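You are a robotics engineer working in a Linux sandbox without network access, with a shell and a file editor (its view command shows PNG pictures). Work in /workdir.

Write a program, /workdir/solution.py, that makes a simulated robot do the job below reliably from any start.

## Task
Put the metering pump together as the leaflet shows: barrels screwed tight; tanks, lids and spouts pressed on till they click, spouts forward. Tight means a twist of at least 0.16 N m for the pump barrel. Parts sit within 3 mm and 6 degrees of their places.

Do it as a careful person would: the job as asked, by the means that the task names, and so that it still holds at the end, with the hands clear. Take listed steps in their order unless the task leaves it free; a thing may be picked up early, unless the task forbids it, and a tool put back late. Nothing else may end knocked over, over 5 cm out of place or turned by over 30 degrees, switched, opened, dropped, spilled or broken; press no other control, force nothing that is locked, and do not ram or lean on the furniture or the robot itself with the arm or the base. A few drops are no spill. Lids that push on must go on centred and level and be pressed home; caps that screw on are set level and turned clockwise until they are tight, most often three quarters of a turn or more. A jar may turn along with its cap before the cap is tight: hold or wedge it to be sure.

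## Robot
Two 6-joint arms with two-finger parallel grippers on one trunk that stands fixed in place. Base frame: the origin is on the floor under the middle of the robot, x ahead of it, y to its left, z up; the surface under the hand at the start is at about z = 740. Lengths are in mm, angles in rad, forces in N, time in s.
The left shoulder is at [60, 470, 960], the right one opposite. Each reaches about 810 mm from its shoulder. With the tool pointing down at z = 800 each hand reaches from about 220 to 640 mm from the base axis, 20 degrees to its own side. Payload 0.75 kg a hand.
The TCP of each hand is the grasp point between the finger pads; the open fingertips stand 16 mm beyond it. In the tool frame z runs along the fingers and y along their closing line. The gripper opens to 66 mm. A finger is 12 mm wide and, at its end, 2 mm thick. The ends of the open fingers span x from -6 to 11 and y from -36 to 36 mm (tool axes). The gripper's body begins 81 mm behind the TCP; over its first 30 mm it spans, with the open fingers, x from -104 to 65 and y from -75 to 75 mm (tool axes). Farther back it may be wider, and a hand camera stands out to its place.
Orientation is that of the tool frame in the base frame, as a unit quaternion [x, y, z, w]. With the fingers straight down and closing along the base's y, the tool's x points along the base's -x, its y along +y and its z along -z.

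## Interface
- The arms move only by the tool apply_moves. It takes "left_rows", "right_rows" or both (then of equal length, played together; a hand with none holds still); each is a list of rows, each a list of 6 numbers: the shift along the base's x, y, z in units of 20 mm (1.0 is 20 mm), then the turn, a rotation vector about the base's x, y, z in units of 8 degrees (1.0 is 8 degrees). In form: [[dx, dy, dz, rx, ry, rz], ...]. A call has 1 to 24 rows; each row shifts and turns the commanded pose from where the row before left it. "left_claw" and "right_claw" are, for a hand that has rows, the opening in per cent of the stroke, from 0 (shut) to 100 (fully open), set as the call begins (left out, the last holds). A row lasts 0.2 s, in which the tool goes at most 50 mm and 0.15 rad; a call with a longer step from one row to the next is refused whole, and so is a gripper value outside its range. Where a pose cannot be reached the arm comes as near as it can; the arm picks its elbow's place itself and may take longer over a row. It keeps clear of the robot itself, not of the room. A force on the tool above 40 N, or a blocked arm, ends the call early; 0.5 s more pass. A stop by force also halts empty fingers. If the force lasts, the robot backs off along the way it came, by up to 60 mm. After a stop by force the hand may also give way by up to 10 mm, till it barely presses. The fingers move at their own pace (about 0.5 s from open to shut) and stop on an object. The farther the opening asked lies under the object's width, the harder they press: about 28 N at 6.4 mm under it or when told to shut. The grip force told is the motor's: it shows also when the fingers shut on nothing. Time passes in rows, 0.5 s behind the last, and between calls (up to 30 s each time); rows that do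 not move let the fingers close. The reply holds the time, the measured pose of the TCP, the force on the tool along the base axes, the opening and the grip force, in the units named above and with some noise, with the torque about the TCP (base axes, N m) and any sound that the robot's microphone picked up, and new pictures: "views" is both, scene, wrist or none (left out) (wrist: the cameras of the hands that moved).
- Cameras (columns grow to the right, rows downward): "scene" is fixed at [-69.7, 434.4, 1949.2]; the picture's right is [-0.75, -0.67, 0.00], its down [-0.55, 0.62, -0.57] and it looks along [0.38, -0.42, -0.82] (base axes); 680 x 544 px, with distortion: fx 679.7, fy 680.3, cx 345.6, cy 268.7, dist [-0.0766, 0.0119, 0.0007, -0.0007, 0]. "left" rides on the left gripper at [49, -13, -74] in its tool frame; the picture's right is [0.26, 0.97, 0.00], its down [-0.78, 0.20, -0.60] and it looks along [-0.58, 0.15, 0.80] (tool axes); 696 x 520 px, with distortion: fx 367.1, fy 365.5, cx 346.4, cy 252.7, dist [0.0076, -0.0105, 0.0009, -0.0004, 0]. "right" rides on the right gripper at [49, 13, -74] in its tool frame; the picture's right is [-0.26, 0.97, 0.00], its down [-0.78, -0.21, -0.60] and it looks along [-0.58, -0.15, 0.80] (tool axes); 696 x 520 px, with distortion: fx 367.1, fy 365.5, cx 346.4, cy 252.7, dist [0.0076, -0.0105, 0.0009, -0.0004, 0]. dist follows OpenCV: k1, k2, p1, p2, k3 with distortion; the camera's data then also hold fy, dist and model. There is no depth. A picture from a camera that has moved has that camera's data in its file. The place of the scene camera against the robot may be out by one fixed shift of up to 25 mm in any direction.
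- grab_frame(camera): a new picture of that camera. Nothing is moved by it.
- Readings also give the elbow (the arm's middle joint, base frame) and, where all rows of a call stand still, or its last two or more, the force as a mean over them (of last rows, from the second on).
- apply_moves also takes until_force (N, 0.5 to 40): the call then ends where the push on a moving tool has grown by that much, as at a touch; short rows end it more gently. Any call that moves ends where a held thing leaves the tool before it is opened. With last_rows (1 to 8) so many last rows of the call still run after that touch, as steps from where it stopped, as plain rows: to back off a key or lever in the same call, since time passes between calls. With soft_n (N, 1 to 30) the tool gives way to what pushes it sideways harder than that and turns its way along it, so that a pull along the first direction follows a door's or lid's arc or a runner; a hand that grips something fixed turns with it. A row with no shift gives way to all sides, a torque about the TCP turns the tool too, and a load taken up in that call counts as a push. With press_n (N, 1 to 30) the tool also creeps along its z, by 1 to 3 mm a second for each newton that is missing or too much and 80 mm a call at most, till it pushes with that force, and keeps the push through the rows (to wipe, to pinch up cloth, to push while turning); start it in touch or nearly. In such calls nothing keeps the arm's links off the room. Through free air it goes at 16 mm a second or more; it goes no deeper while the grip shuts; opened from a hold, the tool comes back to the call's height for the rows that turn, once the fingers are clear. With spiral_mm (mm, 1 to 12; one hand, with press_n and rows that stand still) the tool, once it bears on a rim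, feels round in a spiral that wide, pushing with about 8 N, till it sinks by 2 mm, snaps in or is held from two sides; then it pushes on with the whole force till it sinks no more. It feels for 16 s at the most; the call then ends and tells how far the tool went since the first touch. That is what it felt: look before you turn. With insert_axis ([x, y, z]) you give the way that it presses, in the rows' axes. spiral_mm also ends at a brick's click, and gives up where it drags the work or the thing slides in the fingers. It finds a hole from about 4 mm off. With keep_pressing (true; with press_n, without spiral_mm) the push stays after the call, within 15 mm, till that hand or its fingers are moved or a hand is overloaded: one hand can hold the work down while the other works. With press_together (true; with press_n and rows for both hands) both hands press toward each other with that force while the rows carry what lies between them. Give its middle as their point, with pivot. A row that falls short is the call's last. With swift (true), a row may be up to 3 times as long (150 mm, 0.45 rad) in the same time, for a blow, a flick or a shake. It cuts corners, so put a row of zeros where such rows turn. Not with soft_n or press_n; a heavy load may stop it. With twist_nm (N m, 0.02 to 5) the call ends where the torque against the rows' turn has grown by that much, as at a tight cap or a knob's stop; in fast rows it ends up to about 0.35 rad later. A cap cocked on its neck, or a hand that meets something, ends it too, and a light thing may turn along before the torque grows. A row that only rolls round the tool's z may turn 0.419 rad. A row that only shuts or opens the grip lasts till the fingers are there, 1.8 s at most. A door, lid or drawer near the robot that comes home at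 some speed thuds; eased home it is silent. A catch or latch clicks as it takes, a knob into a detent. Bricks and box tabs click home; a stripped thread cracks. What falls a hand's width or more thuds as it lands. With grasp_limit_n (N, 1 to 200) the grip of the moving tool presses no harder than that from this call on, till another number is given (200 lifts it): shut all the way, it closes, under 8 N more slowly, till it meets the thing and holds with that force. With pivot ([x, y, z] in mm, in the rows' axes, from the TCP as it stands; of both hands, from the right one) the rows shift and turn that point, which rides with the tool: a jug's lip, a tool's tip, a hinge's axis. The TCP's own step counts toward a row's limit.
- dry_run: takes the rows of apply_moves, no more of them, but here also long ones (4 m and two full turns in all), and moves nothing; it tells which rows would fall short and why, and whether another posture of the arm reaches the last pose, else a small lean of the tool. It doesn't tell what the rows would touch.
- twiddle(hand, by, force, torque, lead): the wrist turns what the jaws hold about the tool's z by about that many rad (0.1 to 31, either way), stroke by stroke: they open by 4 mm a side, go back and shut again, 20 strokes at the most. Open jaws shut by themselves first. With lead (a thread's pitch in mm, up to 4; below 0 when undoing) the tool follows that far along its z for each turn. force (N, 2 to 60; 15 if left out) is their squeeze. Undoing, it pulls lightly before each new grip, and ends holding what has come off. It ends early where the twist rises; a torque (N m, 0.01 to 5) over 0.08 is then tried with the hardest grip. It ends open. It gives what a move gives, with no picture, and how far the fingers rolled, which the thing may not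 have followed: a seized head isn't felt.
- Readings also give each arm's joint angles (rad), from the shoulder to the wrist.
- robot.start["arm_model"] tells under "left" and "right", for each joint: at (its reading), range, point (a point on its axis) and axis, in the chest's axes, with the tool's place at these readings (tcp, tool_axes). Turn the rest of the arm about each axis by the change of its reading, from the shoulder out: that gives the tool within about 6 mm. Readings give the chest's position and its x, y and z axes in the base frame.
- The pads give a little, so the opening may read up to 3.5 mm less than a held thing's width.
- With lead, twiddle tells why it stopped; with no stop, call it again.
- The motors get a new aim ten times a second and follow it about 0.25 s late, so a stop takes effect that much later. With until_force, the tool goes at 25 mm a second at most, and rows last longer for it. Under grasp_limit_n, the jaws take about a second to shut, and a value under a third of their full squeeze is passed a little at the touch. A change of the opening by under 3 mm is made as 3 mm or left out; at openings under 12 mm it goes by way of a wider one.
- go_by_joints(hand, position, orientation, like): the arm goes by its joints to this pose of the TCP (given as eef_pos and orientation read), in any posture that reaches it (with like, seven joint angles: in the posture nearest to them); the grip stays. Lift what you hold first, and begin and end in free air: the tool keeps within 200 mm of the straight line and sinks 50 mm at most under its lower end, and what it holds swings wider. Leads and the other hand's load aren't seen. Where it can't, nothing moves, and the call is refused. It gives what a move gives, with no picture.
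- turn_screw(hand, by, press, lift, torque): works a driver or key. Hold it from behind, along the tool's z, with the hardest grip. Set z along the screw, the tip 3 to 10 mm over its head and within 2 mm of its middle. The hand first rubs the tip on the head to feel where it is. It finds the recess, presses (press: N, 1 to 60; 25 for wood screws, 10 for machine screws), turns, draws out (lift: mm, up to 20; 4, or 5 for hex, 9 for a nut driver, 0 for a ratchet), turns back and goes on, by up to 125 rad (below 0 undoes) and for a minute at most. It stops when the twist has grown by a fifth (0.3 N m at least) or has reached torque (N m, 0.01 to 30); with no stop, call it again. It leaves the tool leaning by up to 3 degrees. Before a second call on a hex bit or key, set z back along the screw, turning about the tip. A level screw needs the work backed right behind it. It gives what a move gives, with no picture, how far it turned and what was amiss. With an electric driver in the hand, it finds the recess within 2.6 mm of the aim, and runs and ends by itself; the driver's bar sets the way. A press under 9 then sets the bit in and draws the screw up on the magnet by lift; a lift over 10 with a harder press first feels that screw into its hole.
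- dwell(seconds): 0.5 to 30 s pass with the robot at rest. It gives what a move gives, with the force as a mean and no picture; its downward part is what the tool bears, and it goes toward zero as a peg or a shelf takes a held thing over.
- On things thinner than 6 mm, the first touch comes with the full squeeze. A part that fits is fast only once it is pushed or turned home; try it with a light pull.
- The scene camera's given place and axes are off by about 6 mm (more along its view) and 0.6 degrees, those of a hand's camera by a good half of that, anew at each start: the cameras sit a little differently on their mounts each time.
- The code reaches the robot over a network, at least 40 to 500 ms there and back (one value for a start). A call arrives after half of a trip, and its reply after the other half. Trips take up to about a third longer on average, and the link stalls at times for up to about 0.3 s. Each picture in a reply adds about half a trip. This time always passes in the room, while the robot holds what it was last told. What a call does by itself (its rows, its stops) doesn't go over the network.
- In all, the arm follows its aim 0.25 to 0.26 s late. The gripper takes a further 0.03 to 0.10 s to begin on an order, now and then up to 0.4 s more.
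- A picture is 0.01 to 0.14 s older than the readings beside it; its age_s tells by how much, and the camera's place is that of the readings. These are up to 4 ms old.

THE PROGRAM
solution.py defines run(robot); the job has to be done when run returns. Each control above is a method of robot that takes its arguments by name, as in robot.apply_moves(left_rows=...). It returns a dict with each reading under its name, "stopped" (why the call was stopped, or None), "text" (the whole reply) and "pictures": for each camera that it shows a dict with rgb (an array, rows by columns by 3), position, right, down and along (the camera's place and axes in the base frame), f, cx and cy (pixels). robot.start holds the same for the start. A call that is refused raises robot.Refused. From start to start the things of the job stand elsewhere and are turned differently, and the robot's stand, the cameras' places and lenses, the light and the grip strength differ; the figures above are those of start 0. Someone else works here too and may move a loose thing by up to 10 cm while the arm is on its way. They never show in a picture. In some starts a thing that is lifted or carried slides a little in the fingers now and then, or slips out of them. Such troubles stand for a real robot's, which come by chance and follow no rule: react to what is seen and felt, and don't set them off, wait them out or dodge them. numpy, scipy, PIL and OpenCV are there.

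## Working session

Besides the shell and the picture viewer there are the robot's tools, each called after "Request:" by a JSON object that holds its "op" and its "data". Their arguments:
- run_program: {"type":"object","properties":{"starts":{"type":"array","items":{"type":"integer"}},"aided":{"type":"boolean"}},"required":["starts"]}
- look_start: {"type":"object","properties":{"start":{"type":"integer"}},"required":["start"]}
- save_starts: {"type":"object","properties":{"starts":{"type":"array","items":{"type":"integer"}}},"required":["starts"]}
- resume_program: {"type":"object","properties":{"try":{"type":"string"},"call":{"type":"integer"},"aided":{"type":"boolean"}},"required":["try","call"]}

Start 0 reads:
t: 0.0
left_eef_pos: [339.4, 100.9, 995.8]
left_orientation: [0.0, 1.0, 0.004, -0.004]
left_wrist_force: [0.1, 0.6, -0.3]
left_wrist_torque: [-0.02, -0.02, 0.01]
left_gripper_width: 65.9
left_finger_force: 0.1
left_joint angles: [0.923, 0.379, 0.0, 1.264, 0.0, 1.511, 0.922]
left_elbow: [160.0, 338.0, 1216.9]
right_eef_pos: [356.4, -218.9, 1070.2]
right_orientation: [-0.001, 1.0, -0.004, -0.004]
right_wrist_force: [-0.1, -0.3, -0.7]
right_wrist_torque: [0.02, 0.0, -0.01]
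right_gripper_width: 65.9
right_finger_force: 0.1
right_joint angles: [0.703, 0.108, 0.0, 1.401, 0.0, 1.644, 0.702]
right_elbow: [130.0, -411.1, 1252.1]
chest position: [-0.0, 0.0, 960.2]
chest axes: [[1.0, 0.0, 0.0], [0.0, 1.0, 0.0], [0.0, 0.0, 1.0]]
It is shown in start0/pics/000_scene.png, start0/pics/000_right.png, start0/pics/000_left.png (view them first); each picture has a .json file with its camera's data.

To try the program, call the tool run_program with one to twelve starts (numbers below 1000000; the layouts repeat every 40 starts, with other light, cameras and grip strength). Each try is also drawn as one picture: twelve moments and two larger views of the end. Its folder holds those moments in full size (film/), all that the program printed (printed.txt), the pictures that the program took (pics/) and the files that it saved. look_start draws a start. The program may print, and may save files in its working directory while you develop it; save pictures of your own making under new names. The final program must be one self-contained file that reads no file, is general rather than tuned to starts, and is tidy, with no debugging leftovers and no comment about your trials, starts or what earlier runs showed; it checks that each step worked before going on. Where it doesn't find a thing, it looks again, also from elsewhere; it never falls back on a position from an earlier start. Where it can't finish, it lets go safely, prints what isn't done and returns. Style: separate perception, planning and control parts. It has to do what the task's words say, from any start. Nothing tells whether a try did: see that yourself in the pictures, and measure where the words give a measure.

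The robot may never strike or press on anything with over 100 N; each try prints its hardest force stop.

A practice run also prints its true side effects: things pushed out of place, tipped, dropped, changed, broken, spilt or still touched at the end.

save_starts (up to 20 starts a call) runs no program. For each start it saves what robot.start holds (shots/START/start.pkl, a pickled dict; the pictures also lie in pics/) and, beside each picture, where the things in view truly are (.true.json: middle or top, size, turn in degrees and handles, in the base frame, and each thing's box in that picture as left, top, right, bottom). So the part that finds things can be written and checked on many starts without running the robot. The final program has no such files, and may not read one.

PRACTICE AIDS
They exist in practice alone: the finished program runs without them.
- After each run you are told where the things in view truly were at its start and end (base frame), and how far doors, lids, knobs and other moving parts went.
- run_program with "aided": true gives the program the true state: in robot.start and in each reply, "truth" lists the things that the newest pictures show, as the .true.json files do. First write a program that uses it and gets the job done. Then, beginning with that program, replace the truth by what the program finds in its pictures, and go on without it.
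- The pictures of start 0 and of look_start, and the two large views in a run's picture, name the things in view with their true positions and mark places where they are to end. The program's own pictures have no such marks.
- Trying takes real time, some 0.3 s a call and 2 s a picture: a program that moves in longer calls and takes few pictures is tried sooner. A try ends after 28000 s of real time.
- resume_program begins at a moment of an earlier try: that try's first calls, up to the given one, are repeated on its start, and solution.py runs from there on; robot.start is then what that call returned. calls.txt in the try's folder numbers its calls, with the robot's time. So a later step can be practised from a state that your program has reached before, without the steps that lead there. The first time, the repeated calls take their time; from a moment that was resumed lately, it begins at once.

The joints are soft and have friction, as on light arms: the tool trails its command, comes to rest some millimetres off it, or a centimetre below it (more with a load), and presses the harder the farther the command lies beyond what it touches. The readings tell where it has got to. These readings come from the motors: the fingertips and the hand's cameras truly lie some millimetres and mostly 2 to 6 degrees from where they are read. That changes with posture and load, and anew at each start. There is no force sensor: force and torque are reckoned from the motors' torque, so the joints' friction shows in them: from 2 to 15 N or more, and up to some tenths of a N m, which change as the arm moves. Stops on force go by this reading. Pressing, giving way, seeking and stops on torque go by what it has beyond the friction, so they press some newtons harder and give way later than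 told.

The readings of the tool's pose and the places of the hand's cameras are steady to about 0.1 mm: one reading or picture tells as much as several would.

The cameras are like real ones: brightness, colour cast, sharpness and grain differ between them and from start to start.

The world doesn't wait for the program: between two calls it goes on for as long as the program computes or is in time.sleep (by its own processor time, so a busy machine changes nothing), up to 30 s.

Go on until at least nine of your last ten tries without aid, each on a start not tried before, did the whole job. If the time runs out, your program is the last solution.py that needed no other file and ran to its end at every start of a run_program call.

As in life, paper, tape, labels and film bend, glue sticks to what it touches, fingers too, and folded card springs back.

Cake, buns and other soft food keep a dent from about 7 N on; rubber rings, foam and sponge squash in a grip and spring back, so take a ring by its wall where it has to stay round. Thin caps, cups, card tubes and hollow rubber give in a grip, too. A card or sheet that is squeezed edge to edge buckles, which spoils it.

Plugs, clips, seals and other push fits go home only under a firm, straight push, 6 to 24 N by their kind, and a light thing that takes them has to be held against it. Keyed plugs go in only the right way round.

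```bash
cd /workdir; ls -laR . | head -50; cat start0/pics/*.json; nproc; free -g; python3 -V; pip list 2>/dev/null
```

```text
.:
total 16
drwxr-xr-x  4 agent agent 4096 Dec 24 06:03 .
drwxr-xr-x 22 root  root  4096 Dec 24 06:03 ..
drwxr-xr-x  2 agent agent 4096 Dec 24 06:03 pics
drwxr-xr-x  3 agent agent 4096 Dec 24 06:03 start0

./pics:
total 8
drwxr-xr-x 2 agent agent 4096 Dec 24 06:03 .
drwxr-xr-x 4 agent agent 4096 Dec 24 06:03 ..

./start0:
total 12
drwxr-xr-x 3 agent agent 4096 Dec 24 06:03 .
drwxr-xr-x 4 agent agent 4096 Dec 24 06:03 ..
drwxr-xr-x 2 agent agent 4096 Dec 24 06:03 pics

./start0/pics:
total 1432
drwxr-xr-x 2 agent agent   4096 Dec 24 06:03 .
drwxr-xr-x 3 agent agent   4096 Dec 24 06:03 ..
-rw-r--r-- 1 agent agent    273 Jan  1  1970 000_left.json
-rw-r--r-- 1 agent agent 422276 Jan  1  1970 000_left.png
-rw-r--r-- 1 agent agent    278 Jan  1  1970 000_right.json
-rw-r--r-- 1 agent agent 517899 Jan  1  1970 000_right.png
-rw-r--r-- 1 agent agent    276 Jan  1  1970 000_scene.json
-rw-r--r-- 1 agent agent 498844 Jan  1  1970 000_scene.png
{"position": [291.2, 87.1, 1069.2], "right": [-0.2548, 0.9669, 0.0103], "down": [0.7797, 0.1992, 0.5937], "along": [0.572, 0.1593, -0.8047], "f": 367.1, "cx": 346.4, "cy": 252.7, "fy": 365.5, "dist": [0.0076, -0.0105, 0.0009, -0.0004, 0], "model": "radial", "age_s": 0.036}{"position": [307.6, -205.9, 1144.2], "right": [0.2557, 0.9667, -0.0121], "down": [0.7811, -0.1993, 0.5917], "along": [0.5696, -0.1608, -0.8061], "f": 367.1, "cx": 346.4, "cy": 252.7, "fy": 365.5, "dist": [0.0076, -0.0105, 0.0009, -0.0004, 0], "model": "radial", "age_s": 0.013}{"position": [-69.7, 434.4, 1949.2], "right": [-0.7466, -0.6653, 0.0], "down": [-0.5486, 0.6156, -0.5657], "along": [0.3764, -0.4224, -0.8246], "f": 679.7, "cx": 345.6, "cy":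 268.7, "fy": 680.3, "dist": [-0.0766, 0.0119, 0.0007, -0.0007, 0], "model": "radial", "age_s": 0.107}2
               total        used        free      shared  buff/cache   available
Mem:               3           0           3           0           0           3
Swap:              0           0           0
Python 3.13.15
```

View /workdir/start0/pics/000_scene.png

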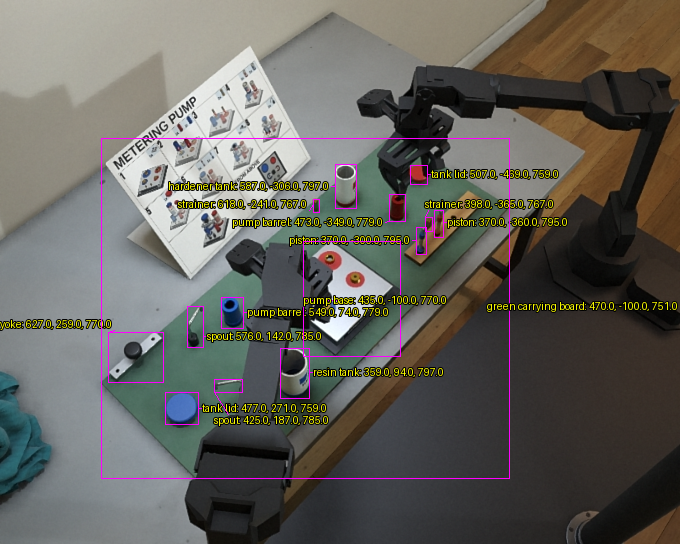

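View /workdir/start0/pics/000_right.png

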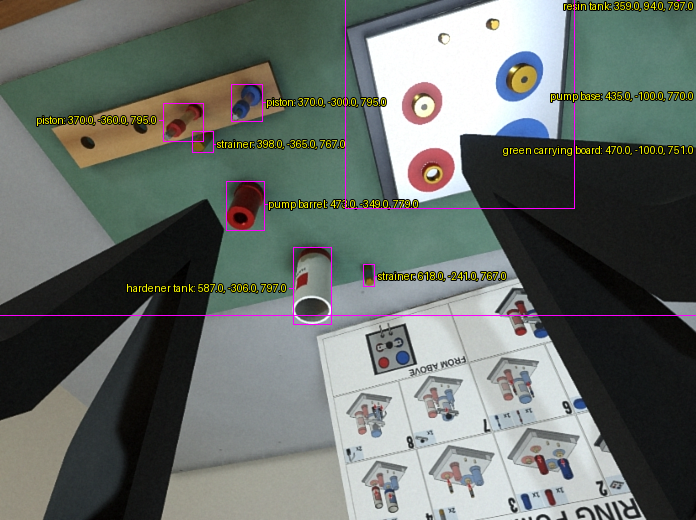

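View /workdir/start0/pics/000_left.png

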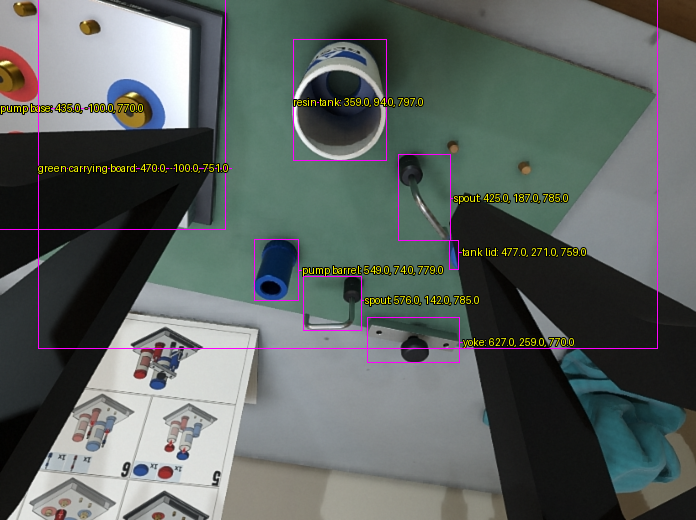

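Request:
{"op": "save_starts", "data": {"starts": [0,1,2,3,4,5,6,7,8,9,10,11,12,13,14,15,16,17,18,19]}}

```text
shots/0: start.pkl, pics/000_scene.true.json, pics/000_right.true.json, pics/000_left.true.json
shots/1: start.pkl, pics/000_scene.true.json, pics/000_right.true.json, pics/000_left.true.json
shots/2: start.pkl, pics/000_scene.true.json, pics/000_right.true.json, pics/000_left.true.json
shots/3: start.pkl, pics/000_scene.true.json, pics/000_right.true.json, pics/000_left.true.json
shots/4: start.pkl, pics/000_scene.true.json, pics/000_right.true.json, pics/000_left.true.json
shots/5: start.pkl, pics/000_scene.true.json, pics/000_right.true.json, pics/000_left.true.json
shots/6: start.pkl, pics/000_scene.true.json, pics/000_right.true.json, pics/000_left.true.json
shots/7: start.pkl, pics/000_scene.true.json, pics/000_right.true.json, pics/000_left.true.json
shots/8: start.pkl, pics/000_scene.true.json, pics/000_right.true.json, pics/000_left.true.json
shots/9: start.pkl, pics/000_scene.true.json, pics/000_right.true.json, pics/000_left.true.json
shots/10: start.pkl, pics/000_scene.true.json, pics/000_right.true.json, pics/000_left.true.json
shots/11: start.pkl, pics/000_scene.true.json, pics/000_right.true.json, pics/000_left.true.json
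shots/12: start.pkl, pics/000_scene.true.json, pics/000_right.true.json, pics/000_left.true.json
shots/13: start.pkl, pics/000_scene.true.json, pics/000_right.true.json, pics/000_left.true.json
shots/14: start.pkl, pics/000_scene.true.json, pics/000_right.true.json, pics/000_left.true.json
shots/15: start.pkl, pics/000_scene.true.json, pics/000_right.true.json, pics/000_left.true.json
shots/16: start.pkl, pics/000_scene.true.json, pics/000_right.true.json, pics/000_left.true.json
shots/17: start.pkl, pics/000_scene.true.json, pics/000_right.true.json, pics/000_left.true.json
shots/18: start.pkl, pics/000_scene.true.json, pics/000_right.true.json, pics/000_left.true.json
shots/19: start.pkl, pics/000_scene.true.json, pics/000_right.true.json, pics/000_left.true.json
```

```bash
cd /workdir; ls -R shots | head -30; ls pics | head; python3 -c "
import cv2, scipy, numpy, PIL; print(cv2.__version__, scipy.__version__, numpy.__version__, PIL.__version__)"; python3 -c "import matplotlib" ; python3 -c "import torch"; python3 -c "import numba"; which gcc g++ cc
```

```text
shots:
0
1
10
11
12
13
14
15
16
17
18
19
2
3
4
5
6
7
8
9

shots/0:
pics
start.pkl

shots/0/pics:
000_left.json
000_left.png
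000_left.true.json
4.12.0 1.16.1 2.3.5 12.3.0Traceback (most recent call last):
  File "<string>", line 1, in <module>
    import matplotlib
ModuleNotFoundError: No module named 'matplotlib'
Traceback (most recent call last):
  File "<string>", line 1, in <module>
    import torch
ModuleNotFoundError: No module named 'torch'
Traceback (most recent call last):
  File "<string>", line 1, in <module>
    import numba
ModuleNotFoundError: No module named 'numba'
which: no gcc in (/usr/local/sbin:/usr/local/bin:/usr/sbin:/usr/bin:/sbin:/bin)
which: no g++ in (/usr/local/sbin:/usr/local/bin:/usr/sbin:/usr/bin:/sbin:/bin)
which: no cc in (/usr/local/sbin:/usr/local/bin:/usr/sbin:/usr/bin:/sbin:/bin)
```

```bash
cd /workdir; cat shots/0/pics/000_scene.true.json; echo; cat shots/0/pics/000_right.true.json; python3 -c "
import pickle
s=pickle.load(open('shots/0/start.pkl','rb'))
for k,v in s.items():
    if k=='pictures':
        for c,p in v.items(): print(c,{a:(b if a!='rgb' else b.shape) for a,b in p.items()})
    else: print(k,repr(v))
"
```

```text
{"time_s": 0.0, "things": [{"name": "strainer", "centre": [618.0, -241.0, 767.0], "size": [12.0, 12.0, 34.0], "yaw": 28.0, "tilt": 0, "foot_top_z": [750.0, 784.0], "box": [313, 199, 319, 212]}, {"name": "piston", "centre": [370.0, -300.0, 795.0], "size": [18.0, 18.0, 91.0], "yaw": 90.0, "tilt": 0, "foot_top_z": [750.0, 841.0], "box": [416, 227, 426, 254]}, {"name": "strainer", "centre": [398.0, -365.0, 767.0], "size": [12.0, 12.0, 34.0], "yaw": -117.0, "tilt": 0, "foot_top_z": [750.0, 784.0], "box": [425, 217, 432, 231]}, {"name": "piston", "centre": [370.0, -360.0, 795.0], "size": [13.0, 13.0, 91.0], "yaw": 90.0, "tilt": 0, "foot_top_z": [750.0, 841.0], "box": [434, 210, 443, 237]}, {"name": "yoke", "centre": [627.0, 259.0, 770.0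], "size": [116.0, 34.0, 40.0], "yaw": -89.0, "tilt": 0, "foot_top_z": [750.0, 790.0], "box": [108, 332, 163, 382]}, {"name": "resin tank", "centre": [359.0, 94.0, 797.0], "size": [56.0, 56.0, 95.0], "yaw": -57.0, "tilt": 0, "foot_top_z": [750.0, 845.0], "box": [280, 348, 309, 398]}, {"name": "tank lid", "centre": [477.0, 271.0, 759.0], "size": [58.0, 58.0, 19.0], "yaw": -86.0, "tilt": 0, "foot_top_z": [750.0, 769.0], "box": [165, 392, 198, 424]}, {"name": "pump barrel", "centre": [549.0, 74.0, 779.0], "size": [37.0, 35.0, 58.0], "yaw": 82.0, "tilt": 0, "foot_top_z": [750.0, 808.0], "box": [221, 297, 243, 328]}, {"name": "spout", "centre": [576.0, 142.0, 785.0], "size": [20.0, 62.0, 70.0], "yaw": 19.0, "tilt": 0, "foot_top_z": [750.0, 820.0], "box": [187, 306, 203, 347]}, {"name": "hardener tank", "centre": [587.0, -306.0, 797.0], "size": [44.0, 44.0, 95.0], "yaw": -26.0, "tilt": 0, "foot_top_z": [750.0, 845.0], "box": [335, 164, 356, 208]}, {"name": "tank lid", "centre": [507.0, -469.0, 759.0], "size": [46.0, 46.0, 19.0], "yaw": 149.0, "tilt": 0, "foot_top_z": [750.0, 769.0], "box": [410, 165, 427, 184]}, {"name": "pump barrel", "centre": [473.0, -349.0, 779.0], "size": [33.0, 31.0, 58.0], "yaw": -134.0, "tilt": 0, "foot_top_z": [750.0, 808.0], "box": [389, 194, 405, 221]}, {"name": "spout", "centre": [425.0, 187.0, 785.0], "size": [20.0, 62.0, 70.0], "yaw": 144.0, "tilt": 0, "foot_top_z": [750.0, 820.0], "box": [214, 379, 242, 392]}, {"name": "pump base", "centre": [435.0, -100.0, 770.0], "size": [200.0, 190.0, 41.0], "yaw": -90.0, "tilt": 0, "foot_top_z": [750.0, 791.0], "box": [303, 241, 400, 356]}, {"name": "green carrying board", "centre": [470.0, -100.0, 751.0], "size": [880.0, 340.0, 22.0], "yaw": -90.0, "tilt": 0, "foot_top_z": [740.0, 762.0], "box": [101, 138,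 509, 478]}]}
{"time_s": 0.0, "things": [{"name": "strainer", "centre": [618.0, -241.0, 767.0], "size": [12.0, 12.0, 34.0], "yaw": 28.0, "tilt": 0, "foot_top_z": [750.0, 784.0], "box": [363, 264, 374, 286]}, {"name": "piston", "centre": [370.0, -300.0, 795.0], "size": [18.0, 18.0, 91.0], "yaw": 90.0, "tilt": 0, "foot_top_z": [750.0, 841.0], "box": [231, 84, 262, 121]}, {"name": "strainer", "centre": [398.0, -365.0, 767.0], "size": [12.0, 12.0, 34.0], "yaw": -117.0, "tilt": 0, "foot_top_z": [750.0, 784.0], "box": [192, 131, 213, 152]}, {"name": "piston", "centre": [370.0, -360.0, 795.0], "size": [13.0, 13.0, 91.0], "yaw": 90.0, "tilt": 0, "foot_top_z": [750.0, 841.0], "box": [163, 103, 203, 141]}, {"name": "yoke", "centre": [627.0, 259.0, 770.0], "size": [116.0, 34.0, 40.0], "yaw": -89.0, "tilt": 0, "foot_top_z": [750.0, 790.0]}, {"name": "resin tank", "centre": [359.0, 94.0, 797.0], "size": [56.0, 56.0, 95.0], "yaw": -57.0, "tilt": 0, "foot_top_z": [750.0, 845.0], "box": [652, -15, 707, -6]}, {"name": "tank lid", "centre": [477.0, 271.0, 759.0], "size": [58.0, 58.0, 19.0], "yaw": -86.0, "tilt": 0, "foot_top_z": [750.0, 769.0]}, {"name": "pump barrel", "centre": [549.0, 74.0, 779.0], "size": [37.0, 35.0, 58.0], "yaw": 82.0, "tilt": 0, "foot_top_z": [750.0, 808.0]}, {"name": "spout", "centre": [576.0, 142.0, 785.0], "size": [20.0, 62.0, 70.0], "yaw": 19.0, "tilt": 0, "foot_top_z": [750.0, 820.0]}, {"name": "hardener tank", "centre": [587.0, -306.0, 797.0], "size": [44.0, 44.0, 95.0], "yaw": -26.0, "tilt": 0, "foot_top_z": [750.0, 845.0], "box": [293, 247, 331, 324]}, {"name": "tank lid", "centre": [507.0, -469.0, 759.0], "size": [46.0, 46.0, 19.0], "yaw": 149.0, "tilt": 0, "foot_top_z": [750.0, 769.0]}, {"name": "pump barrel", "centre": [473.0, -349.0, 779.0], "size": [33.0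, 31.0, 58.0], "yaw": -134.0, "tilt": 0, "foot_top_z": [750.0, 808.0], "box": [226, 181, 264, 230]}, {"name": "spout", "centre": [425.0, 187.0, 785.0], "size": [20.0, 62.0, 70.0], "yaw": 144.0, "tilt": 0, "foot_top_z": [750.0, 820.0]}, {"name": "pump base", "centre": [435.0, -100.0, 770.0], "size": [200.0, 190.0, 41.0], "yaw": -90.0, "tilt": 0, "foot_top_z": [750.0, 791.0], "box": [345, -18, 574, 208]}, {"name": "green carrying board", "centre": [470.0, -100.0, 751.0], "size": [880.0, 340.0, 22.0], "yaw": -90.0, "tilt": 0, "foot_top_z": [740.0, 762.0], "box": [-6, -15, 711, 315]}]}stopped None
text 't: 0.0\nleft_eef_pos: [339.4, 100.9, 995.8]\nleft_orientation: [0.0, 1.0, 0.004, -0.004]\nleft_wrist_force: [0.1, 0.6, -0.3]\nleft_wrist_torque: [-0.02, -0.02, 0.01]\nleft_gripper_width: 65.9\nleft_finger_force: 0.1\nleft_joint angles: [0.923, 0.379, 0.0, 1.264, 0.0, 1.511, 0.922]\nleft_elbow: [160.0, 338.0, 1216.9]\nright_eef_pos: [356.4, -218.9, 1070.2]\nright_orientation: [-0.001, 1.0, -0.004, -0.004]\nright_wrist_force: [-0.1, -0.3, -0.7]\nright_wrist_torque: [0.02, 0.0, -0.01]\nright_gripper_width: 65.9\nright_finger_force: 0.1\nright_joint angles: [0.703, 0.108, 0.0, 1.401, 0.0, 1.644, 0.702]\nright_elbow: [130.0, -411.1, 1252.1]\nchest position: [-0.0, 0.0, 960.2]\nchest axes: [[1.0, 0.0, 0.0], [0.0, 1.0, 0.0], [0.0, 0.0, 1.0]]'
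t 0.0
left_eef_pos [339.4, 100.9, 995.8]
left_orientation [0.0, 1.0, 0.004, -0.004]
left_wrist_force [0.1, 0.6, -0.3]
left_wrist_torque [-0.02, -0.02, 0.01]
left_gripper_width 65.9
left_finger_force 0.1
left_joint angles [0.923, 0.379, 0.0, 1.264, 0.0, 1.511, 0.922]
left_elbow [160.0, 338.0, 1216.9]
right_eef_pos [356.4, -218.9, 1070.2]
right_orientation [-0.001, 1.0, -0.004, -0.004]
right_wrist_force [-0.1, -0.3, -0.7]
right_wrist_torque [0.02, 0.0, -0.01]
right_gripper_width 65.9
right_finger_force 0.1
right_joint angles [0.703, 0.108, 0.0, 1.401, 0.0, 1.644, 0.702]
right_elbow [130.0, -411.1, 1252.1]
chest position [-0.0, 0.0, 960.2]
chest axes [[1.0, 0.0, 0.0], [0.0, 1.0, 0.0], [0.0, 0.0, 1.0]]
scene {'position': array([ -69.7,  434.4, 1949.2]), 'right': array([-0.7466, -0.6653,  0.    ]), 'down': array([-0.5486,  0.6156, -0.5657]), 'along': array([ 0.3764, -0.4224, -0.8246]), 'f': 679.7, 'cx': 345.6, 'cy': 268.7, 'fy': 680.3, 'dist': array([-0.0766,  0.0119,  0.0007, -0.0007,  0.    ]), 'model': 'radial', 'age_s': 0.107, 'rgb': (544, 680, 3)}
right {'position': array([ 307.6, -205.9, 1144.2]), 'right': array([ 0.2557,  0.9667, -0.0121]), 'down': array([ 0.7811, -0.1993,  0.5917]), 'along': array([ 0.5696, -0.1608, -0.8061]), 'f': 367.1, 'cx': 346.4, 'cy': 252.7, 'fy': 365.5, 'dist': array([ 0.0076, -0.0105,  0.0009, -0.0004,  0.    ]), 'model': 'radial', 'age_s': 0.013, 'rgb': (520, 696, 3)}
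left {'position': array([ 291.2,   87.1, 1069.2]), 'right': array([-0.2548,  0.9669,  0.0103]), 'down': array([0.7797, 0.1992, 0.5937]), 'along': array([ 0.572 ,  0.1593, -0.8047]), 'f': 367.1, 'cx': 346.4, 'cy': 252.7, 'fy': 365.5, 'dist': array([ 0.0076, -0.0105,  0.0009, -0.0004,  0.    ]), 'model': 'radial', 'age_s': 0.036, 'rgb': (520, 696, 3)}
arm_model {'left': {'at': [0.92258, 0.37839, 0.0, 1.26379, 0.00017, 1.51146, 0.92136], 'range': [[-3.05433, 3.05433], [-1.81514, 1.22173], [0.0, 0.0], [0.03491, 3.10669], [-3.05433, 3.05433], [-1.8326, 2.19911], [-3.05433, 3.05433]], 'point': [[60.0, 470.0, -48.0], [60.0, 470.0, 0.0], [60.0, 470.0, 0.0], [160.3, 337.6, 256.8], [280.8, 178.5, 242.5], [341.0, 99.0, 235.4], [340.2, 100.0, 130.7]], 'axis': [[0.0, 0.0, -1.0], [0.7972, 0.6038, 0.0], [0.0, 0.0, 0.0], [0.7972, 0.6038, 0.0], [-0.6022, 0.7951, 0.0713], [0.7971, 0.6038, -0.0001], [0.0074, -0.0096, 0.9999]], 'slides': [False, False, False, False, False, False, False], 'tcp': [339.6, 100.9, 35.7], 'tool_axes': [[-1.0, 0.0004, 0.0066], [0.0005, 1.0, 0.0096], [-0.0066, 0.0096, -0.9999]]}, 'right': {'at': [0.70319, 0.10891, 0.0, 1.4015, -0.0007, 1.64497, 0.70145], 'range': [[-3.05433, 3.05433], [-1.81514, 1.22173], [0.0, 0.0], [0.03491, 3.10669], [-3.05433, 3.05433], [-1.8326, 2.19911], [-3.05433, 3.05433]], 'point': [[60.0, -470.0, -48.1], [60.0, -470.0, 0.0], [60.0, -470.0, 0.0], [130.0, -410.6, 291.7], [282.3, -281.5, 303.8], [358.4, -217.0, 309.8], [357.4, -218.0, 205.1]], 'axis': [[0.0, 0.0, 1.0], [-0.6467, 0.7628, 0.0], [0.0, 0.0, 0.0], [-0.6467, 0.7628, 0.0], [0.7614, 0.6455, 0.0603], [-0.6467, 0.7628, -0.0006], [-0.0101, -0.0094, -0.9999]], 'slides': [False, False, False, False, False, False, False], 'tcp': [356.5, -218.9, 110.1], 'tool_axes': [[-1.0, -0.0009, 0.0093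], [-0.001, 1.0, -0.0094], [-0.0093, -0.0094, -0.9999]]}}
```

Request:
{"op": "save_starts", "data": {"starts": [20,21,22,23,24,25,26,27,28,29,30,31,32,33,34,35,36,37,38,39]}}

```text
shots/20: start.pkl, pics/000_scene.true.json, pics/000_right.true.json, pics/000_left.true.json
shots/21: start.pkl, pics/000_scene.true.json, pics/000_right.true.json, pics/000_left.true.json
shots/22: start.pkl, pics/000_scene.true.json, pics/000_right.true.json, pics/000_left.true.json
shots/23: start.pkl, pics/000_scene.true.json, pics/000_right.true.json, pics/000_left.true.json
shots/24: start.pkl, pics/000_scene.true.json, pics/000_right.true.json, pics/000_left.true.json
shots/25: start.pkl, pics/000_scene.true.json, pics/000_right.true.json, pics/000_left.true.json
shots/26: start.pkl, pics/000_scene.true.json, pics/000_right.true.json, pics/000_left.true.json
shots/27: start.pkl, pics/000_scene.true.json, pics/000_right.true.json, pics/000_left.true.json
shots/28: start.pkl, pics/000_scene.true.json, pics/000_right.true.json, pics/000_left.true.json
shots/29: start.pkl, pics/000_scene.true.json, pics/000_right.true.json, pics/000_left.true.json
shots/30: start.pkl, pics/000_scene.true.json, pics/000_right.true.json, pics/000_left.true.json
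shots/31: start.pkl, pics/000_scene.true.json, pics/000_right.true.json, pics/000_left.true.json
shots/32: start.pkl, pics/000_scene.true.json, pics/000_right.true.json, pics/000_left.true.json
shots/33: start.pkl, pics/000_scene.true.json, pics/000_right.true.json, pics/000_left.true.json
shots/34: start.pkl, pics/000_scene.true.json, pics/000_right.true.json, pics/000_left.true.json
shots/35: start.pkl, pics/000_scene.true.json, pics/000_right.true.json, pics/000_left.true.json
shots/36: start.pkl, pics/000_scene.true.json, pics/000_right.true.json, pics/000_left.true.json
shots/37: start.pkl, pics/000_scene.true.json, pics/000_right.true.json, pics/000_left.true.json
shots/38: start.pkl, pics/000_scene.true.json, pics/000_right.true.json, pics/000_left.true.json
shots/39: start.pkl, pics/000_scene.true.json, pics/000_right.true.json, pics/000_left.true.json
```

```bash
cd /workdir; cat > /tmp/l.py <<'E'
import json,pickle,numpy as np,cv2
for s in range(40):
    T=json.load(open(f'shots/{s}/pics/000_scene.true.json'))['things']
    st=pickle.load(open(f'shots/{s}/start.pkl','rb'))
    print(s,st['left_eef_pos'],st['right_eef_pos'],st['chest position'],st['pictures']['scene']['position'])
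    print('   ',' | '.join(f"{t['name'][:8]}{t['size'][0]:.0f} {t['centre'][0]:.0f},{t['centre'][1]:.0f},{t['yaw']:.0f}" for t in T), T[-1]['foot_top_z'])
ims=[cv2.imread(f'shots/{s}/pics/000_scene.png') for s in range(12)]
cv2.imwrite('/tmp/m.png',np.vstack([np.hstack(ims[i*3:i*3+3]) for i in range(2)]))
cv2.imwrite('/tmp/m2.png',np.vstack([np.hstack(ims[i*3:i*3+3]) for i in range(2,4)]))
E
python3 /tmp/l.py
```

```text
0 [339.4, 100.9, 995.8] [356.4, -218.9, 1070.2] [-0.0, 0.0, 960.2] [ -69.7  434.4 1949.2]
    strainer12 618,-241,28 | piston18 370,-300,90 | strainer12 398,-365,-117 | piston13 370,-360,90 | yoke116 627,259,-89 | resin ta56 359,94,-57 | tank lid58 477,271,-86 | pump bar37 549,74,82 | spout20 576,142,19 | hardener44 587,-306,-26 | tank lid46 507,-469,149 | pump bar33 473,-349,-134 | spout20 425,187,144 | pump bas200 435,-100,-90 | green ca880 470,-100,-90 [740.0, 762.0]
1 [349.0, 58.1, 970.6] [435.1, -397.6, 1002.2] [0.2, -0.1, 960.0] [  -31.4 -1051.3  1553.3]
    strainer12 476,-345,-99 | piston18 370,-300,90 | strainer12 421,-389,26 | piston13 370,-360,90 | yoke116 470,230,-90 | resin ta56 610,109,116 | tank lid58 571,197,-21 | pump bar37 393,98,16 | spout20 391,163,-144 | hardener44 608,-416,-96 | tank lid46 530,-374,-91 | pump bar33 632,-269,138 | spout20 543,287,86 | pump bas200 435,-100,-90 | green ca880 470,-100,-90 [740.0, 762.0]
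2 [346.8, 234.8, 1083.1] [342.7, -85.9, 971.6] [0.1, -0.2, 960.0] [ 115.3 -391.2 1626.9]
    strainer12 409,-164,-113 | piston18 370,-150,90 | strainer12 614,-289,89 | piston13 370,-210,90 | yoke116 470,380,-90 | resin ta56 623,222,-147 | tank lid58 541,389,-13 | pump bar37 398,249,36 | spout20 364,420,-90 | hardener44 535,-118,-46 | tank lid46 458,-339,-51 | pump bar33 509,-203,-23 | spout20 385,349,37 | pump bas200 435,50,-90 | green ca880 470,50,-90 [740.0, 762.0]
3 [314.2, 164.3, 1098.0] [343.5, -85.2, 1031.1] [0.1, 0.0, 960.1] [  16.2 -556.2 1921.8]
    strainer12 563,-119,-152 | piston18 420,-150,90 | strainer12 564,-89,-45 | piston13 420,-210,90 | yoke116 485,374,-95 | resin ta56 610,260,-90 | tank lid58 599,380,-112 | pump bar37 407,228,157 | spout20 694,423,114 | hardener44 482,-219,-51 | tank lid46 565,-262,-152 | pump bar33 486,-336,-78 | spout20 402,428,-122 | pump bas200 485,50,-90 | green ca880 520,50,-90 [740.0, 762.0]
4 [405.4, 241.8, 1003.0] [334.3, -116.9, 1047.2] [-0.0, -0.0, 960.1] [  33.   800.9 1388. ]
    strainer12 555,-265,143 | piston18 370,-100,90 | strainer12 594,-256,145 | piston13 370,-160,90 | yoke116 529,481,-48 | resin ta56 400,273,-27 | tank lid58 557,346,78 | pump bar37 686,292,85 | spout20 396,494,-108 | hardener44 615,-63,-28 | tank lid46 649,-199,131 | pump bar33 563,-202,71 | spout20 440,345,98 | pump bas200 435,100,-90 | green ca880 470,100,-90 [740.0, 762.0]
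5 [390.4, 332.3, 1000.7] [352.6, -21.7, 969.9] [0.0, 0.1, 960.1] [  99.4 -586.1 1907.6]
    strainer12 395,-67,-76 | piston18 320,-50,90 | strainer12 457,-234,-53 | piston13 320,-110,90 | yoke116 452,451,-19 | resin ta56 559,363,-156 | tank lid58 563,480,-4 | pump bar37 416,327,138 | spout20 346,531,-113 | hardener44 399,-179,-55 | tank lid46 542,-205,-85 | pump bar33 382,-105,-4 | spout20 341,380,-40 | pump bas200 385,150,-90 | green ca880 420,150,-90 | pump lea420 714,63,-88 [740.0, 1005.0]
6 [339.6, 100.3, 1013.2] [307.5, -176.9, 1065.7] [-0.0, 0.1, 960.0] [  51.6  658.6 1888.8]
    strainer12 649,-234,-20 | piston18 420,-250,90 | strainer12 709,-261,91 | piston13 420,-310,90 | yoke116 676,321,-93 | resin ta56 609,148,-170 | tank lid58 509,292,107 | pump bar37 424,148,58 | spout20 408,301,-170 | hardener44 654,-411,101 | tank lid46 517,-325,24 | pump bar33 552,-445,-51 | spout20 473,218,82 | pump bas200 485,-50,-90 | green ca880 520,-50,-90 [740.0, 762.0]
7 [331.9, 124.1, 1040.5] [428.3, -261.2, 994.4] [0.1, -0.0, 959.9] [ -20.5 -705.8 1807. ]
    strainer12 546,-376,-170 | piston18 420,-200,90 | strainer12 515,-136,125 | piston13 420,-260,90 | yoke116 520,368,-74 | resin ta56 630,188,96 | tank lid58 642,397,52 | pump bar37 518,177,-44 | spout20 668,316,-76 | hardener44 625,-179,-104 | tank lid46 602,-348,-178 | pump bar33 531,-297,172 | spout20 491,256,25 | pump bas200 485,0,-90 | green ca880 520,0,-90 [740.0, 762.0]
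8 [347.4, 688.7, 965.3] [300.6, -741.3, 998.7] [-0.0, 0.1, 960.0] [ -68.8 -926.6 1999. ]
    strainer12 586,-241,-167 | piston18 520,-250,90 | strainer12 657,-402,-49 | piston13 520,-310,90 | yoke116 734,344,167 | resin ta56 543,153,-144 | tank lid58 604,247,-127 | pump bar37 725,147,52 | spout20 768,217,100 | hardener44 609,-309,36 | tank lid46 581,-386,171 | pump bar33 772,-303,-44 | spout20 594,328,-120 [750.0, 820.0]
9 [337.7, 107.2, 1049.6] [314.7, -162.8, 1093.7] [-0.0, 0.1, 959.9] [ 292.  -686.7 1488.2]
    strainer12 493,-216,-179 | piston18 470,-250,90 | strainer12 504,-397,-29 | piston13 470,-310,90 | yoke116 579,312,-84 | resin ta56 681,122,-21 | tank lid58 707,323,-11 | pump bar37 514,122,59 | spout20 464,320,-90 | hardener44 593,-313,175 | tank lid46 630,-382,176 | pump bar33 715,-389,-172 | spout20 511,246,-172 | pump bas200 535,-50,-90 | green ca880 570,-50,-90 [740.0, 762.0]
10 [353.6, 15.2, 969.7] [328.9, -333.3, 1008.5] [-0.2, -0.0, 960.2] [ -343.4 -1068.6  2047.1]
    strainer12 421,-465,-1 | piston18 370,-300,90 | strainer12 497,-380,-77 | piston13 370,-360,90 | yoke116 477,200,101 | resin ta56 632,92,140 | tank lid58 591,240,-9 | pump bar37 354,77,-168 | spout20 381,269,-63 | hardener44 718,-420,93 | tank lid46 490,-264,62 | pump bar33 680,-267,-85 | spout20 386,135,-74 | pump bas200 435,-100,-90 | green ca880 470,-100,-90 [740.0, 762.0]
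11 [289.1, 16.1, 1055.5] [431.8, -305.7, 1019.6] [0.1, 0.1, 960.0] [ 230.4  125.5 1788.2]
    strainer12 535,-241,-155 | piston18 370,-300,90 | strainer12 419,-279,93 | piston13 370,-360,90 | yoke116 453,258,-114 | resin ta56 592,89,-145 | tank lid58 560,210,90 | pump bar37 502,86,111 | spout20 564,284,49 | hardener44 435,-375,116 | tank lid46 573,-476,-16 | pump bar33 684,-371,98 | spout20 360,114,-12 | pump bas200 435,-100,-90 | green ca880 470,-100,-90 [740.0, 762.0]
12 [362.5, 208.8, 1008.6] [331.1, -124.6, 1003.0] [-0.1, -0.0, 960.0] [ 224.8 1023.4 1696.2]
    strainer12 462,-171,161 | piston18 370,-150,90 | strainer12 545,-197,-130 | piston13 370,-210,90 | yoke116 470,380,-90 | resin ta56 631,240,-114 | tank lid58 624,333,-163 | pump bar37 547,228,-144 | spout20 415,371,174 | hardener44 489,-224,-161 | tank lid46 638,-280,-71 | pump bar33 599,-92,-139 | spout20 352,285,-75 | pump bas200 435,50,-90 | green ca880 470,50,-90 [740.0, 762.0]
13 [335.8, 112.3, 1041.3] [314.1, -164.2, 1087.7] [-0.0, 0.0, 960.0] [ 209.1 -685.6 1438.2]
    strainer12 401,-189,-15 | piston18 370,-200,90 | strainer12 526,-208,12 | piston13 370,-260,90 | yoke116 470,330,-90 | resin ta56 626,197,-123 | tank lid58 577,345,157 | pump bar37 490,195,117 | spout20 378,324,116 | hardener44 632,-357,91 | tank lid46 579,-130,-110 | pump bar33 688,-195,-92 | spout20 369,209,22 | pump bas200 435,0,-90 | green ca880 470,0,-90 [740.0, 762.0]
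14 [348.6, 63.6, 1030.1] [372.0, -190.2, 1019.5] [0.1, 0.1, 960.1] [ 349.4 -686.2 1523.1]
    strainer12 503,-279,107 | piston18 420,-250,90 | strainer12 490,-389,-146 | piston13 420,-310,90 | yoke116 520,280,-90 | resin ta56 586,136,-122 | tank lid58 616,280,-154 | pump bar37 689,122,78 | spout20 583,204,-84 | hardener44 503,-230,-164 | tank lid46 588,-417,176 | pump bar33 688,-376,37 | spout20 461,185,2 | pump bas200 485,-50,-90 | green ca880 520,-50,-90 [740.0, 762.0]
15 [342.8, 89.8, 1038.5] [366.1, -267.3, 1014.3] [-0.0, -0.1, 960.1] [ 141.1  908.3 2233.9]
    strainer12 526,-303,102 | piston18 370,-250,90 | strainer12 626,-367,64 | piston13 370,-310,90 | yoke116 430,336,104 | resin ta56 628,132,-3 | tank lid58 566,313,36 | pump bar37 472,142,-92 | spout20 366,358,173 | hardener44 579,-431,-157 | tank lid46 508,-210,25 | pump bar33 493,-444,-150 | spout20 563,193,155 | pump bas200 435,-50,-90 | green ca880 470,-50,-90 [740.0, 762.0]
16 [354.2, 222.6, 1077.0] [336.8, -107.5, 1009.7] [0.1, -0.3, 959.9] [ 245.4 1016.  1744.8]
    strainer12 596,-257,70 | piston18 370,-100,90 | strainer12 501,-201,-25 | piston13 370,-160,90 | yoke116 455,444,87 | resin ta56 535,305,-5 | tank lid58 620,342,170 | pump bar37 444,300,-45 | spout20 380,475,-50 | hardener44 616,-162,-10 | tank lid46 586,-41,50 | pump bar33 500,-134,-91 | spout20 360,332,-25 | pump bas200 435,100,-90 | green ca880 470,100,-90 [740.0, 762.0]
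17 [353.8, 11.7, 994.7] [396.5, -329.3, 1085.8] [0.1, 0.2, 959.9] [-620.6 -906.8 1961. ]
    strainer12 563,-354,-1 | piston18 320,-350,90 | strainer12 453,-290,176 | piston13 320,-410,90 | yoke116 539,145,-177 | resin ta56 551,59,-5 | tank lid58 500,222,30 | pump bar37 324,32,34 | spout20 423,131,5 | hardener44 487,-500,158 | tank lid46 401,-433,61 | pump bar33 487,-436,-123 | spout20 360,149,155 | pump bas200 385,-150,-90 | green ca880 420,-150,-90 | pump lea420 727,-72,-95 [740.0, 1005.0]
18 [349.6, 54.4, 970.6] [421.0, -342.3, 1021.1] [-0.0, 0.1, 959.9] [ 105.   335.9 1656.9]
    strainer12 430,-341,43 | piston18 370,-300,90 | strainer12 638,-422,-31 | piston13 370,-360,90 | yoke116 447,263,-110 | resin ta56 539,114,118 | tank lid58 546,251,61 | pump bar37 405,111,32 | spout20 364,270,-90 | hardener44 495,-405,173 | tank lid46 509,-319,1 | pump bar33 432,-246,66 | spout20 364,200,-90 | pump bas200 435,-100,-90 | green ca880 470,-100,-90 | pump lea420 800,-182,-79 [740.0, 1005.0]
19 [355.2, 222.0, 1074.3] [347.3, -67.0, 970.4] [-0.0, -0.0, 960.1] [ 164.2  862.6 1389.5]
    strainer12 576,-286,27 | piston18 370,-100,90 | strainer12 483,-111,-80 | piston13 370,-160,90 | yoke116 467,478,-111 | resin ta56 560,310,-90 | tank lid58 601,438,66 | pump bar37 441,270,17 | spout20 640,370,101 | hardener44 398,-46,-97 | tank lid46 587,-46,72 | pump bar33 501,-60,-146 | spout20 404,480,-174 | pump bas200 435,100,-90 | green ca880 470,100,-90 [740.0, 762.0]
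20 [345.4, 77.8, 1013.3] [364.1, -205.9, 1004.0] [0.2, -0.1, 960.0] [ 171.6 -834.5 1794.2]
    strainer12 600,-399,-77 | piston18 420,-250,90 | strainer12 527,-419,-85 | piston13 420,-310,90 | yoke116 513,235,102 | resin ta56 624,131,-137 | tank lid58 670,272,-7 | pump bar37 484,-194,0 | spout20 405,325,-155 | hardener44 620,-213,-175 | tank lid46 539,-259,80 | pump bar33 478,-413,-115 | spout20 563,346,135 | pump bas200 485,-50,-90 | green ca880 520,-50,-90 [740.0, 762.0]
21 [330.1, 128.8, 1048.6] [324.5, -140.8, 1014.6] [0.1, -0.0, 959.9] [ 235.9 -681.5 1411.8]
    strainer12 472,-193,-121 | piston18 420,-200,90 | strainer12 449,-283,54 | piston13 420,-260,90 | yoke116 485,316,96 | resin ta56 625,197,2 | tank lid58 603,279,-95 | pump bar37 479,175,167 | spout20 570,397,145 | hardener44 617,-151,76 | tank lid46 640,-310,-33 | pump bar33 484,-370,-54 | spout20 685,356,61 | pump bas200 485,0,-90 | green ca880 520,0,-90 [740.0, 762.0]
22 [351.2, 684.0, 965.1] [296.0, -194.4, 1095.4] [-0.0, -0.1, 960.0] [  46.   663.9 1679.7]
    strainer12 511,-198,121 | piston18 470,-250,90 | strainer12 538,-241,-63 | piston13 470,-310,90 | yoke116 658,248,30 | resin ta56 696,154,-20 | tank lid58 465,191,0 | pump bar37 591,138,-60 | spout20 539,337,-127 | hardener44 614,-226,159 | tank lid46 720,-304,-90 | pump bar33 596,-310,-59 | spout20 547,242,164 | pump bas200 535,-50,-90 [750.0, 791.0]
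23 [262.2, 125.3, 1099.6] [262.0, -125.3, 1073.6] [-0.0, 0.1, 960.0] [ 157.8  615.1 1543.2]
    strainer12 705,-204,-145 | piston18 420,-150,90 | strainer12 519,-344,-152 | piston13 420,-210,90 | yoke116 500,368,-96 | resin ta56 577,243,-89 | tank lid58 667,400,-17 | pump bar37 444,264,12 | spout20 643,301,77 | hardener44 675,-302,109 | tank lid46 648,-129,139 | pump bar33 518,-114,50 | spout20 580,443,-148 | pump bas200 485,50,-90 | green ca880 520,50,-90 [740.0, 762.0]
24 [328.1, 259.9, 1093.1] [281.8, -68.2, 1052.6] [-0.1, -0.0, 960.2] [ 295.1  903.  1419.2]
    strainer12 408,-206,75 | piston18 320,-50,90 | strainer12 529,-128,7 | piston13 320,-110,90 | yoke116 531,541,21 | resin ta56 306,325,-97 | tank lid58 571,375,70 | pump bar37 381,331,-10 | spout20 479,378,-74 | hardener44 552,-7,-120 | tank lid46 468,-224,-59 | pump bar33 422,-82,126 | spout20 426,454,79 | pump bas200 385,150,-90 | green ca880 420,150,-90 [740.0, 762.0]
25 [350.0, 53.1, 970.5] [380.1, -316.6, 1034.3] [0.2, -0.1, 960.0] [ 218.8 -757.1 1440.8]
    strainer12 633,-384,85 | piston18 370,-300,90 | strainer12 399,-477,-152 | piston13 370,-360,90 | yoke116 450,190,-170 | resin ta56 616,77,168 | tank lid58 548,281,32 | pump bar37 383,110,166 | spout20 387,273,-96 | hardener44 593,-315,-36 | tank lid46 589,-238,-57 | pump bar33 448,-336,123 | spout20 488,113,22 | pump bas200 435,-100,-90 | green ca880 470,-100,-90 [740.0, 762.0]
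26 [422.6, 301.8, 1025.0] [285.0, -53.8, 1044.5] [0.1, -0.1, 960.0] [ 131.3 -625.3 1893.8]
    strainer12 490,-145,25 | piston18 370,-100,90 | strainer12 475,-287,-123 | piston13 370,-160,90 | yoke116 513,400,175 | resin ta56 507,283,111 | tank lid58 619,435,-82 | pump bar37 690,288,89 | spout20 501,501,-112 | hardener44 426,-275,-177 | tank lid46 512,-230,-152 | pump bar33 518,-53,120 | spout20 389,416,48 | pump bas200 435,100,-90 | green ca880 470,100,-90 [740.0, 762.0]
27 [266.1, 114.6, 1067.0] [282.9, -64.2, 1065.8] [-0.1, 0.0, 959.9] [ 153.3  764.7 1447.9]
    strainer12 558,-270,-58 | piston18 370,-100,90 | strainer12 342,-52,104 | piston13 370,-160,90 | yoke116 538,478,179 | resin ta56 627,276,8 | tank lid58 490,399,-161 | pump bar37 525,283,158 | spout20 432,480,-134 | hardener44 619,-213,-92 | tank lid46 595,-70,68 | pump bar33 493,-122,-22 | spout20 357,394,-30 | pump bas200 435,100,-90 | green ca880 470,100,-90 [740.0, 762.0]
28 [302.7, 184.5, 1093.8] [275.2, -90.3, 1053.8] [0.1, 0.1, 960.1] [ 297.4  844.  1397.5]
    strainer12 427,-176,-113 | piston18 370,-100,90 | strainer12 461,-176,164 | piston13 370,-160,90 | yoke116 463,456,-113 | resin ta56 528,302,-150 | tank lid58 582,438,-97 | pump bar37 627,283,39 | spout20 364,470,-90 | hardener44 433,-276,-172 | tank lid46 594,-37,-109 | pump bar33 531,-229,105 | spout20 402,356,129 | pump bas200 435,100,-90 | green ca880 470,100,-90 [740.0, 762.0]
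29 [393.3, 143.0, 971.3] [370.6, -193.1, 1004.7] [0.0, -0.0, 960.0] [  59.8  316.7 1636.2]
    strainer12 607,-211,175 | piston18 420,-250,90 | strainer12 548,-206,83 | piston13 420,-310,90 | yoke116 520,280,-90 | resin ta56 632,164,83 | tank lid58 610,260,90 | pump bar37 471,127,143 | spout20 474,262,174 | hardener44 489,-207,176 | tank lid46 527,-408,112 | pump bar33 673,-280,107 | spout20 641,356,166 | pump bas200 485,-50,-90 | green ca880 520,-50,-90 [740.0, 762.0]
30 [410.1, 249.8, 994.4] [278.9, -78.3, 1063.4] [-0.0, 0.1, 960.1] [ 243.1  736.6 1924.6]
    strainer12 702,-192,-42 | piston18 420,-150,90 | strainer12 454,-289,-163 | piston13 420,-210,90 | yoke116 520,380,-90 | resin ta56 552,250,-95 | tank lid58 601,423,-4 | pump bar37 451,223,52 | spout20 414,420,-90 | hardener44 491,-95,-85 | tank lid46 531,-332,-118 | pump bar33 640,-165,-123 | spout20 678,418,81 | pump bas200 485,50,-90 | green ca880 520,50,-90 [740.0, 762.0]
31 [270.4, 105.5, 1080.0] [329.1, -129.9, 995.9] [-0.1, 0.0, 960.0] [ 271.9  730.9 1433.6]
    strainer12 472,-274,52 | piston18 420,-150,90 | strainer12 538,-335,98 | piston13 420,-210,90 | yoke116 520,380,-90 | resin ta56 633,238,5 | tank lid58 455,293,99 | pump bar37 447,223,97 | spout20 448,434,-113 | hardener44 601,-325,-155 | tank lid46 608,-116,-139 | pump bar33 689,-152,-100 | spout20 622,299,76 | pump bas200 485,50,-90 | green ca880 520,50,-90 [740.0, 762.0]
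32 [381.4, 171.6, 972.1] [344.0, -83.5, 971.3] [-0.0, 0.2, 959.9] [-223.1  672.3 1811.2]
    strainer12 613,-263,-149 | piston18 370,-100,90 | strainer12 550,-77,21 | piston13 370,-160,90 | yoke116 460,485,82 | resin ta56 593,313,-176 | tank lid58 616,443,163 | pump bar37 350,302,133 | spout20 471,373,-37 | hardener44 629,-206,-1 | tank lid46 541,-248,132 | pump bar33 581,-121,141 | spout20 350,423,-107 | pump bas200 435,100,-90 | green ca880 470,100,-90 [740.0, 762.0]
33 [376.0, 183.5, 1012.9] [337.2, -108.2, 1025.5] [0.2, -0.0, 959.8] [ 154.1 -438.6 1664.6]
    strainer12 463,-144,-131 | piston18 420,-200,90 | strainer12 557,-328,165 | piston13 420,-260,90 | yoke116 679,270,-96 | resin ta56 605,192,-87 | tank lid58 590,397,-71 | pump bar37 683,170,64 | spout20 418,384,-45 | hardener44 546,-258,-74 | tank lid46 605,-384,-164 | pump bar33 514,-133,-83 | spout20 502,370,-89 | pump bas200 485,0,-90 | green ca880 520,0,-90 [740.0, 762.0]
34 [340.3, 98.9, 1043.9] [310.1, -171.2, 1068.9] [0.1, 0.0, 960.3] [    8.1 -1036.2  1611.8]
    strainer12 617,-258,-49 | piston18 370,-250,90 | strainer12 581,-327,71 | piston13 370,-310,90 | yoke116 470,280,-90 | resin ta56 633,133,173 | tank lid58 567,217,158 | pump bar37 495,136,17 | spout20 399,302,-52 | hardener44 489,-382,21 | tank lid46 580,-441,169 | pump bar33 592,-211,2 | spout20 396,190,42 | pump bas200 435,-50,-90 | green ca880 470,-50,-90 [740.0, 762.0]
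35 [320.2, 150.6, 1010.9] [275.3, -92.2, 1053.8] [0.1, -0.1, 960.0] [ 271.6 -632.1 1362.8]
    strainer12 615,-238,-141 | piston18 370,-100,90 | strainer12 459,-282,131 | piston13 370,-160,90 | yoke116 549,497,26 | resin ta56 606,309,-70 | tank lid58 510,406,76 | pump bar37 486,290,-9 | spout20 430,459,-179 | hardener44 630,-69,-148 | tank lid46 499,-117,-155 | pump bar33 425,-66,110 | spout20 436,346,-175 | pump bas200 435,100,-90 | green ca880 470,100,-90 [740.0, 762.0]
36 [338.6, 103.9, 1000.5] [311.2, -169.8, 1093.0] [-0.1, 0.0, 960.1] [ -20.9  588.9 1882.1]
    strainer12 518,-363,-177 | piston18 420,-250,90 | strainer12 497,-329,51 | piston13 420,-310,90 | yoke116 520,280,-90 | resin ta56 646,151,-48 | tank lid58 610,260,90 | pump bar37 459,126,-169 | spout20 439,236,-60 | hardener44 674,-225,-42 | tank lid46 642,-340,165 | pump bar33 442,-204,-133 | spout20 690,297,105 | pump bas200 485,-50,-90 | green ca880 520,-50,-90 [740.0, 762.0]
37 [305.7, 179.4, 1080.9] [346.7, -68.9, 971.0] [0.0, -0.0, 960.0] [ 326.1 -379.1 1650.7]
    strainer12 478,-55,44 | piston18 370,-100,90 | strainer12 560,-70,-103 | piston13 370,-160,90 | yoke116 482,481,3 | resin ta56 551,294,90 | tank lid58 618,443,-29 | pump bar37 637,312,101 | spout20 492,395,-18 | hardener44 435,-75,-1 | tank lid46 486,-184,-125 | pump bar33 536,-249,-107 | spout20 429,372,-106 | pump bas200 435,100,-90 | green ca880 470,100,-90 [740.0, 762.0]
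38 [351.2, 43.8, 970.8] [423.5, -282.0, 1002.5] [0.1, 0.1, 960.1] [ 164.4 -839.4 1841.5]
    strainer12 647,-315,-63 | piston18 370,-300,90 | strainer12 389,-265,-164 | piston13 370,-360,90 | yoke116 470,230,-90 | resin ta56 560,110,-90 | tank lid58 597,240,-179 | pump bar37 465,100,90 | spout20 509,127,0 | hardener44 578,-282,-121 | tank lid46 479,-354,3 | pump bar33 689,-334,-95 | spout20 569,168,80 | pump bas200 435,-100,-90 | green ca880 470,-100,-90 [740.0, 762.0]
39 [287.3, 38.0, 1038.1] [371.9, -314.0, 1045.9] [0.1, -0.1, 959.9] [-420.4 1394.2 2224.9]
    strainer12 422,-308,-130 | piston18 370,-300,90 | strainer12 471,-369,67 | piston13 370,-360,90 | yoke116 470,230,-90 | resin ta56 385,76,64 | tank lid58 562,297,49 | pump bar37 477,110,-64 | spout20 364,270,-90 | hardener44 389,-248,-177 | tank lid46 633,-343,23 | pump bar33 440,-456,-128 | spout20 560,136,-61 | pump bas200 435,-100,-90 | green ca880 470,-100,-90 [740.0, 762.0]
```

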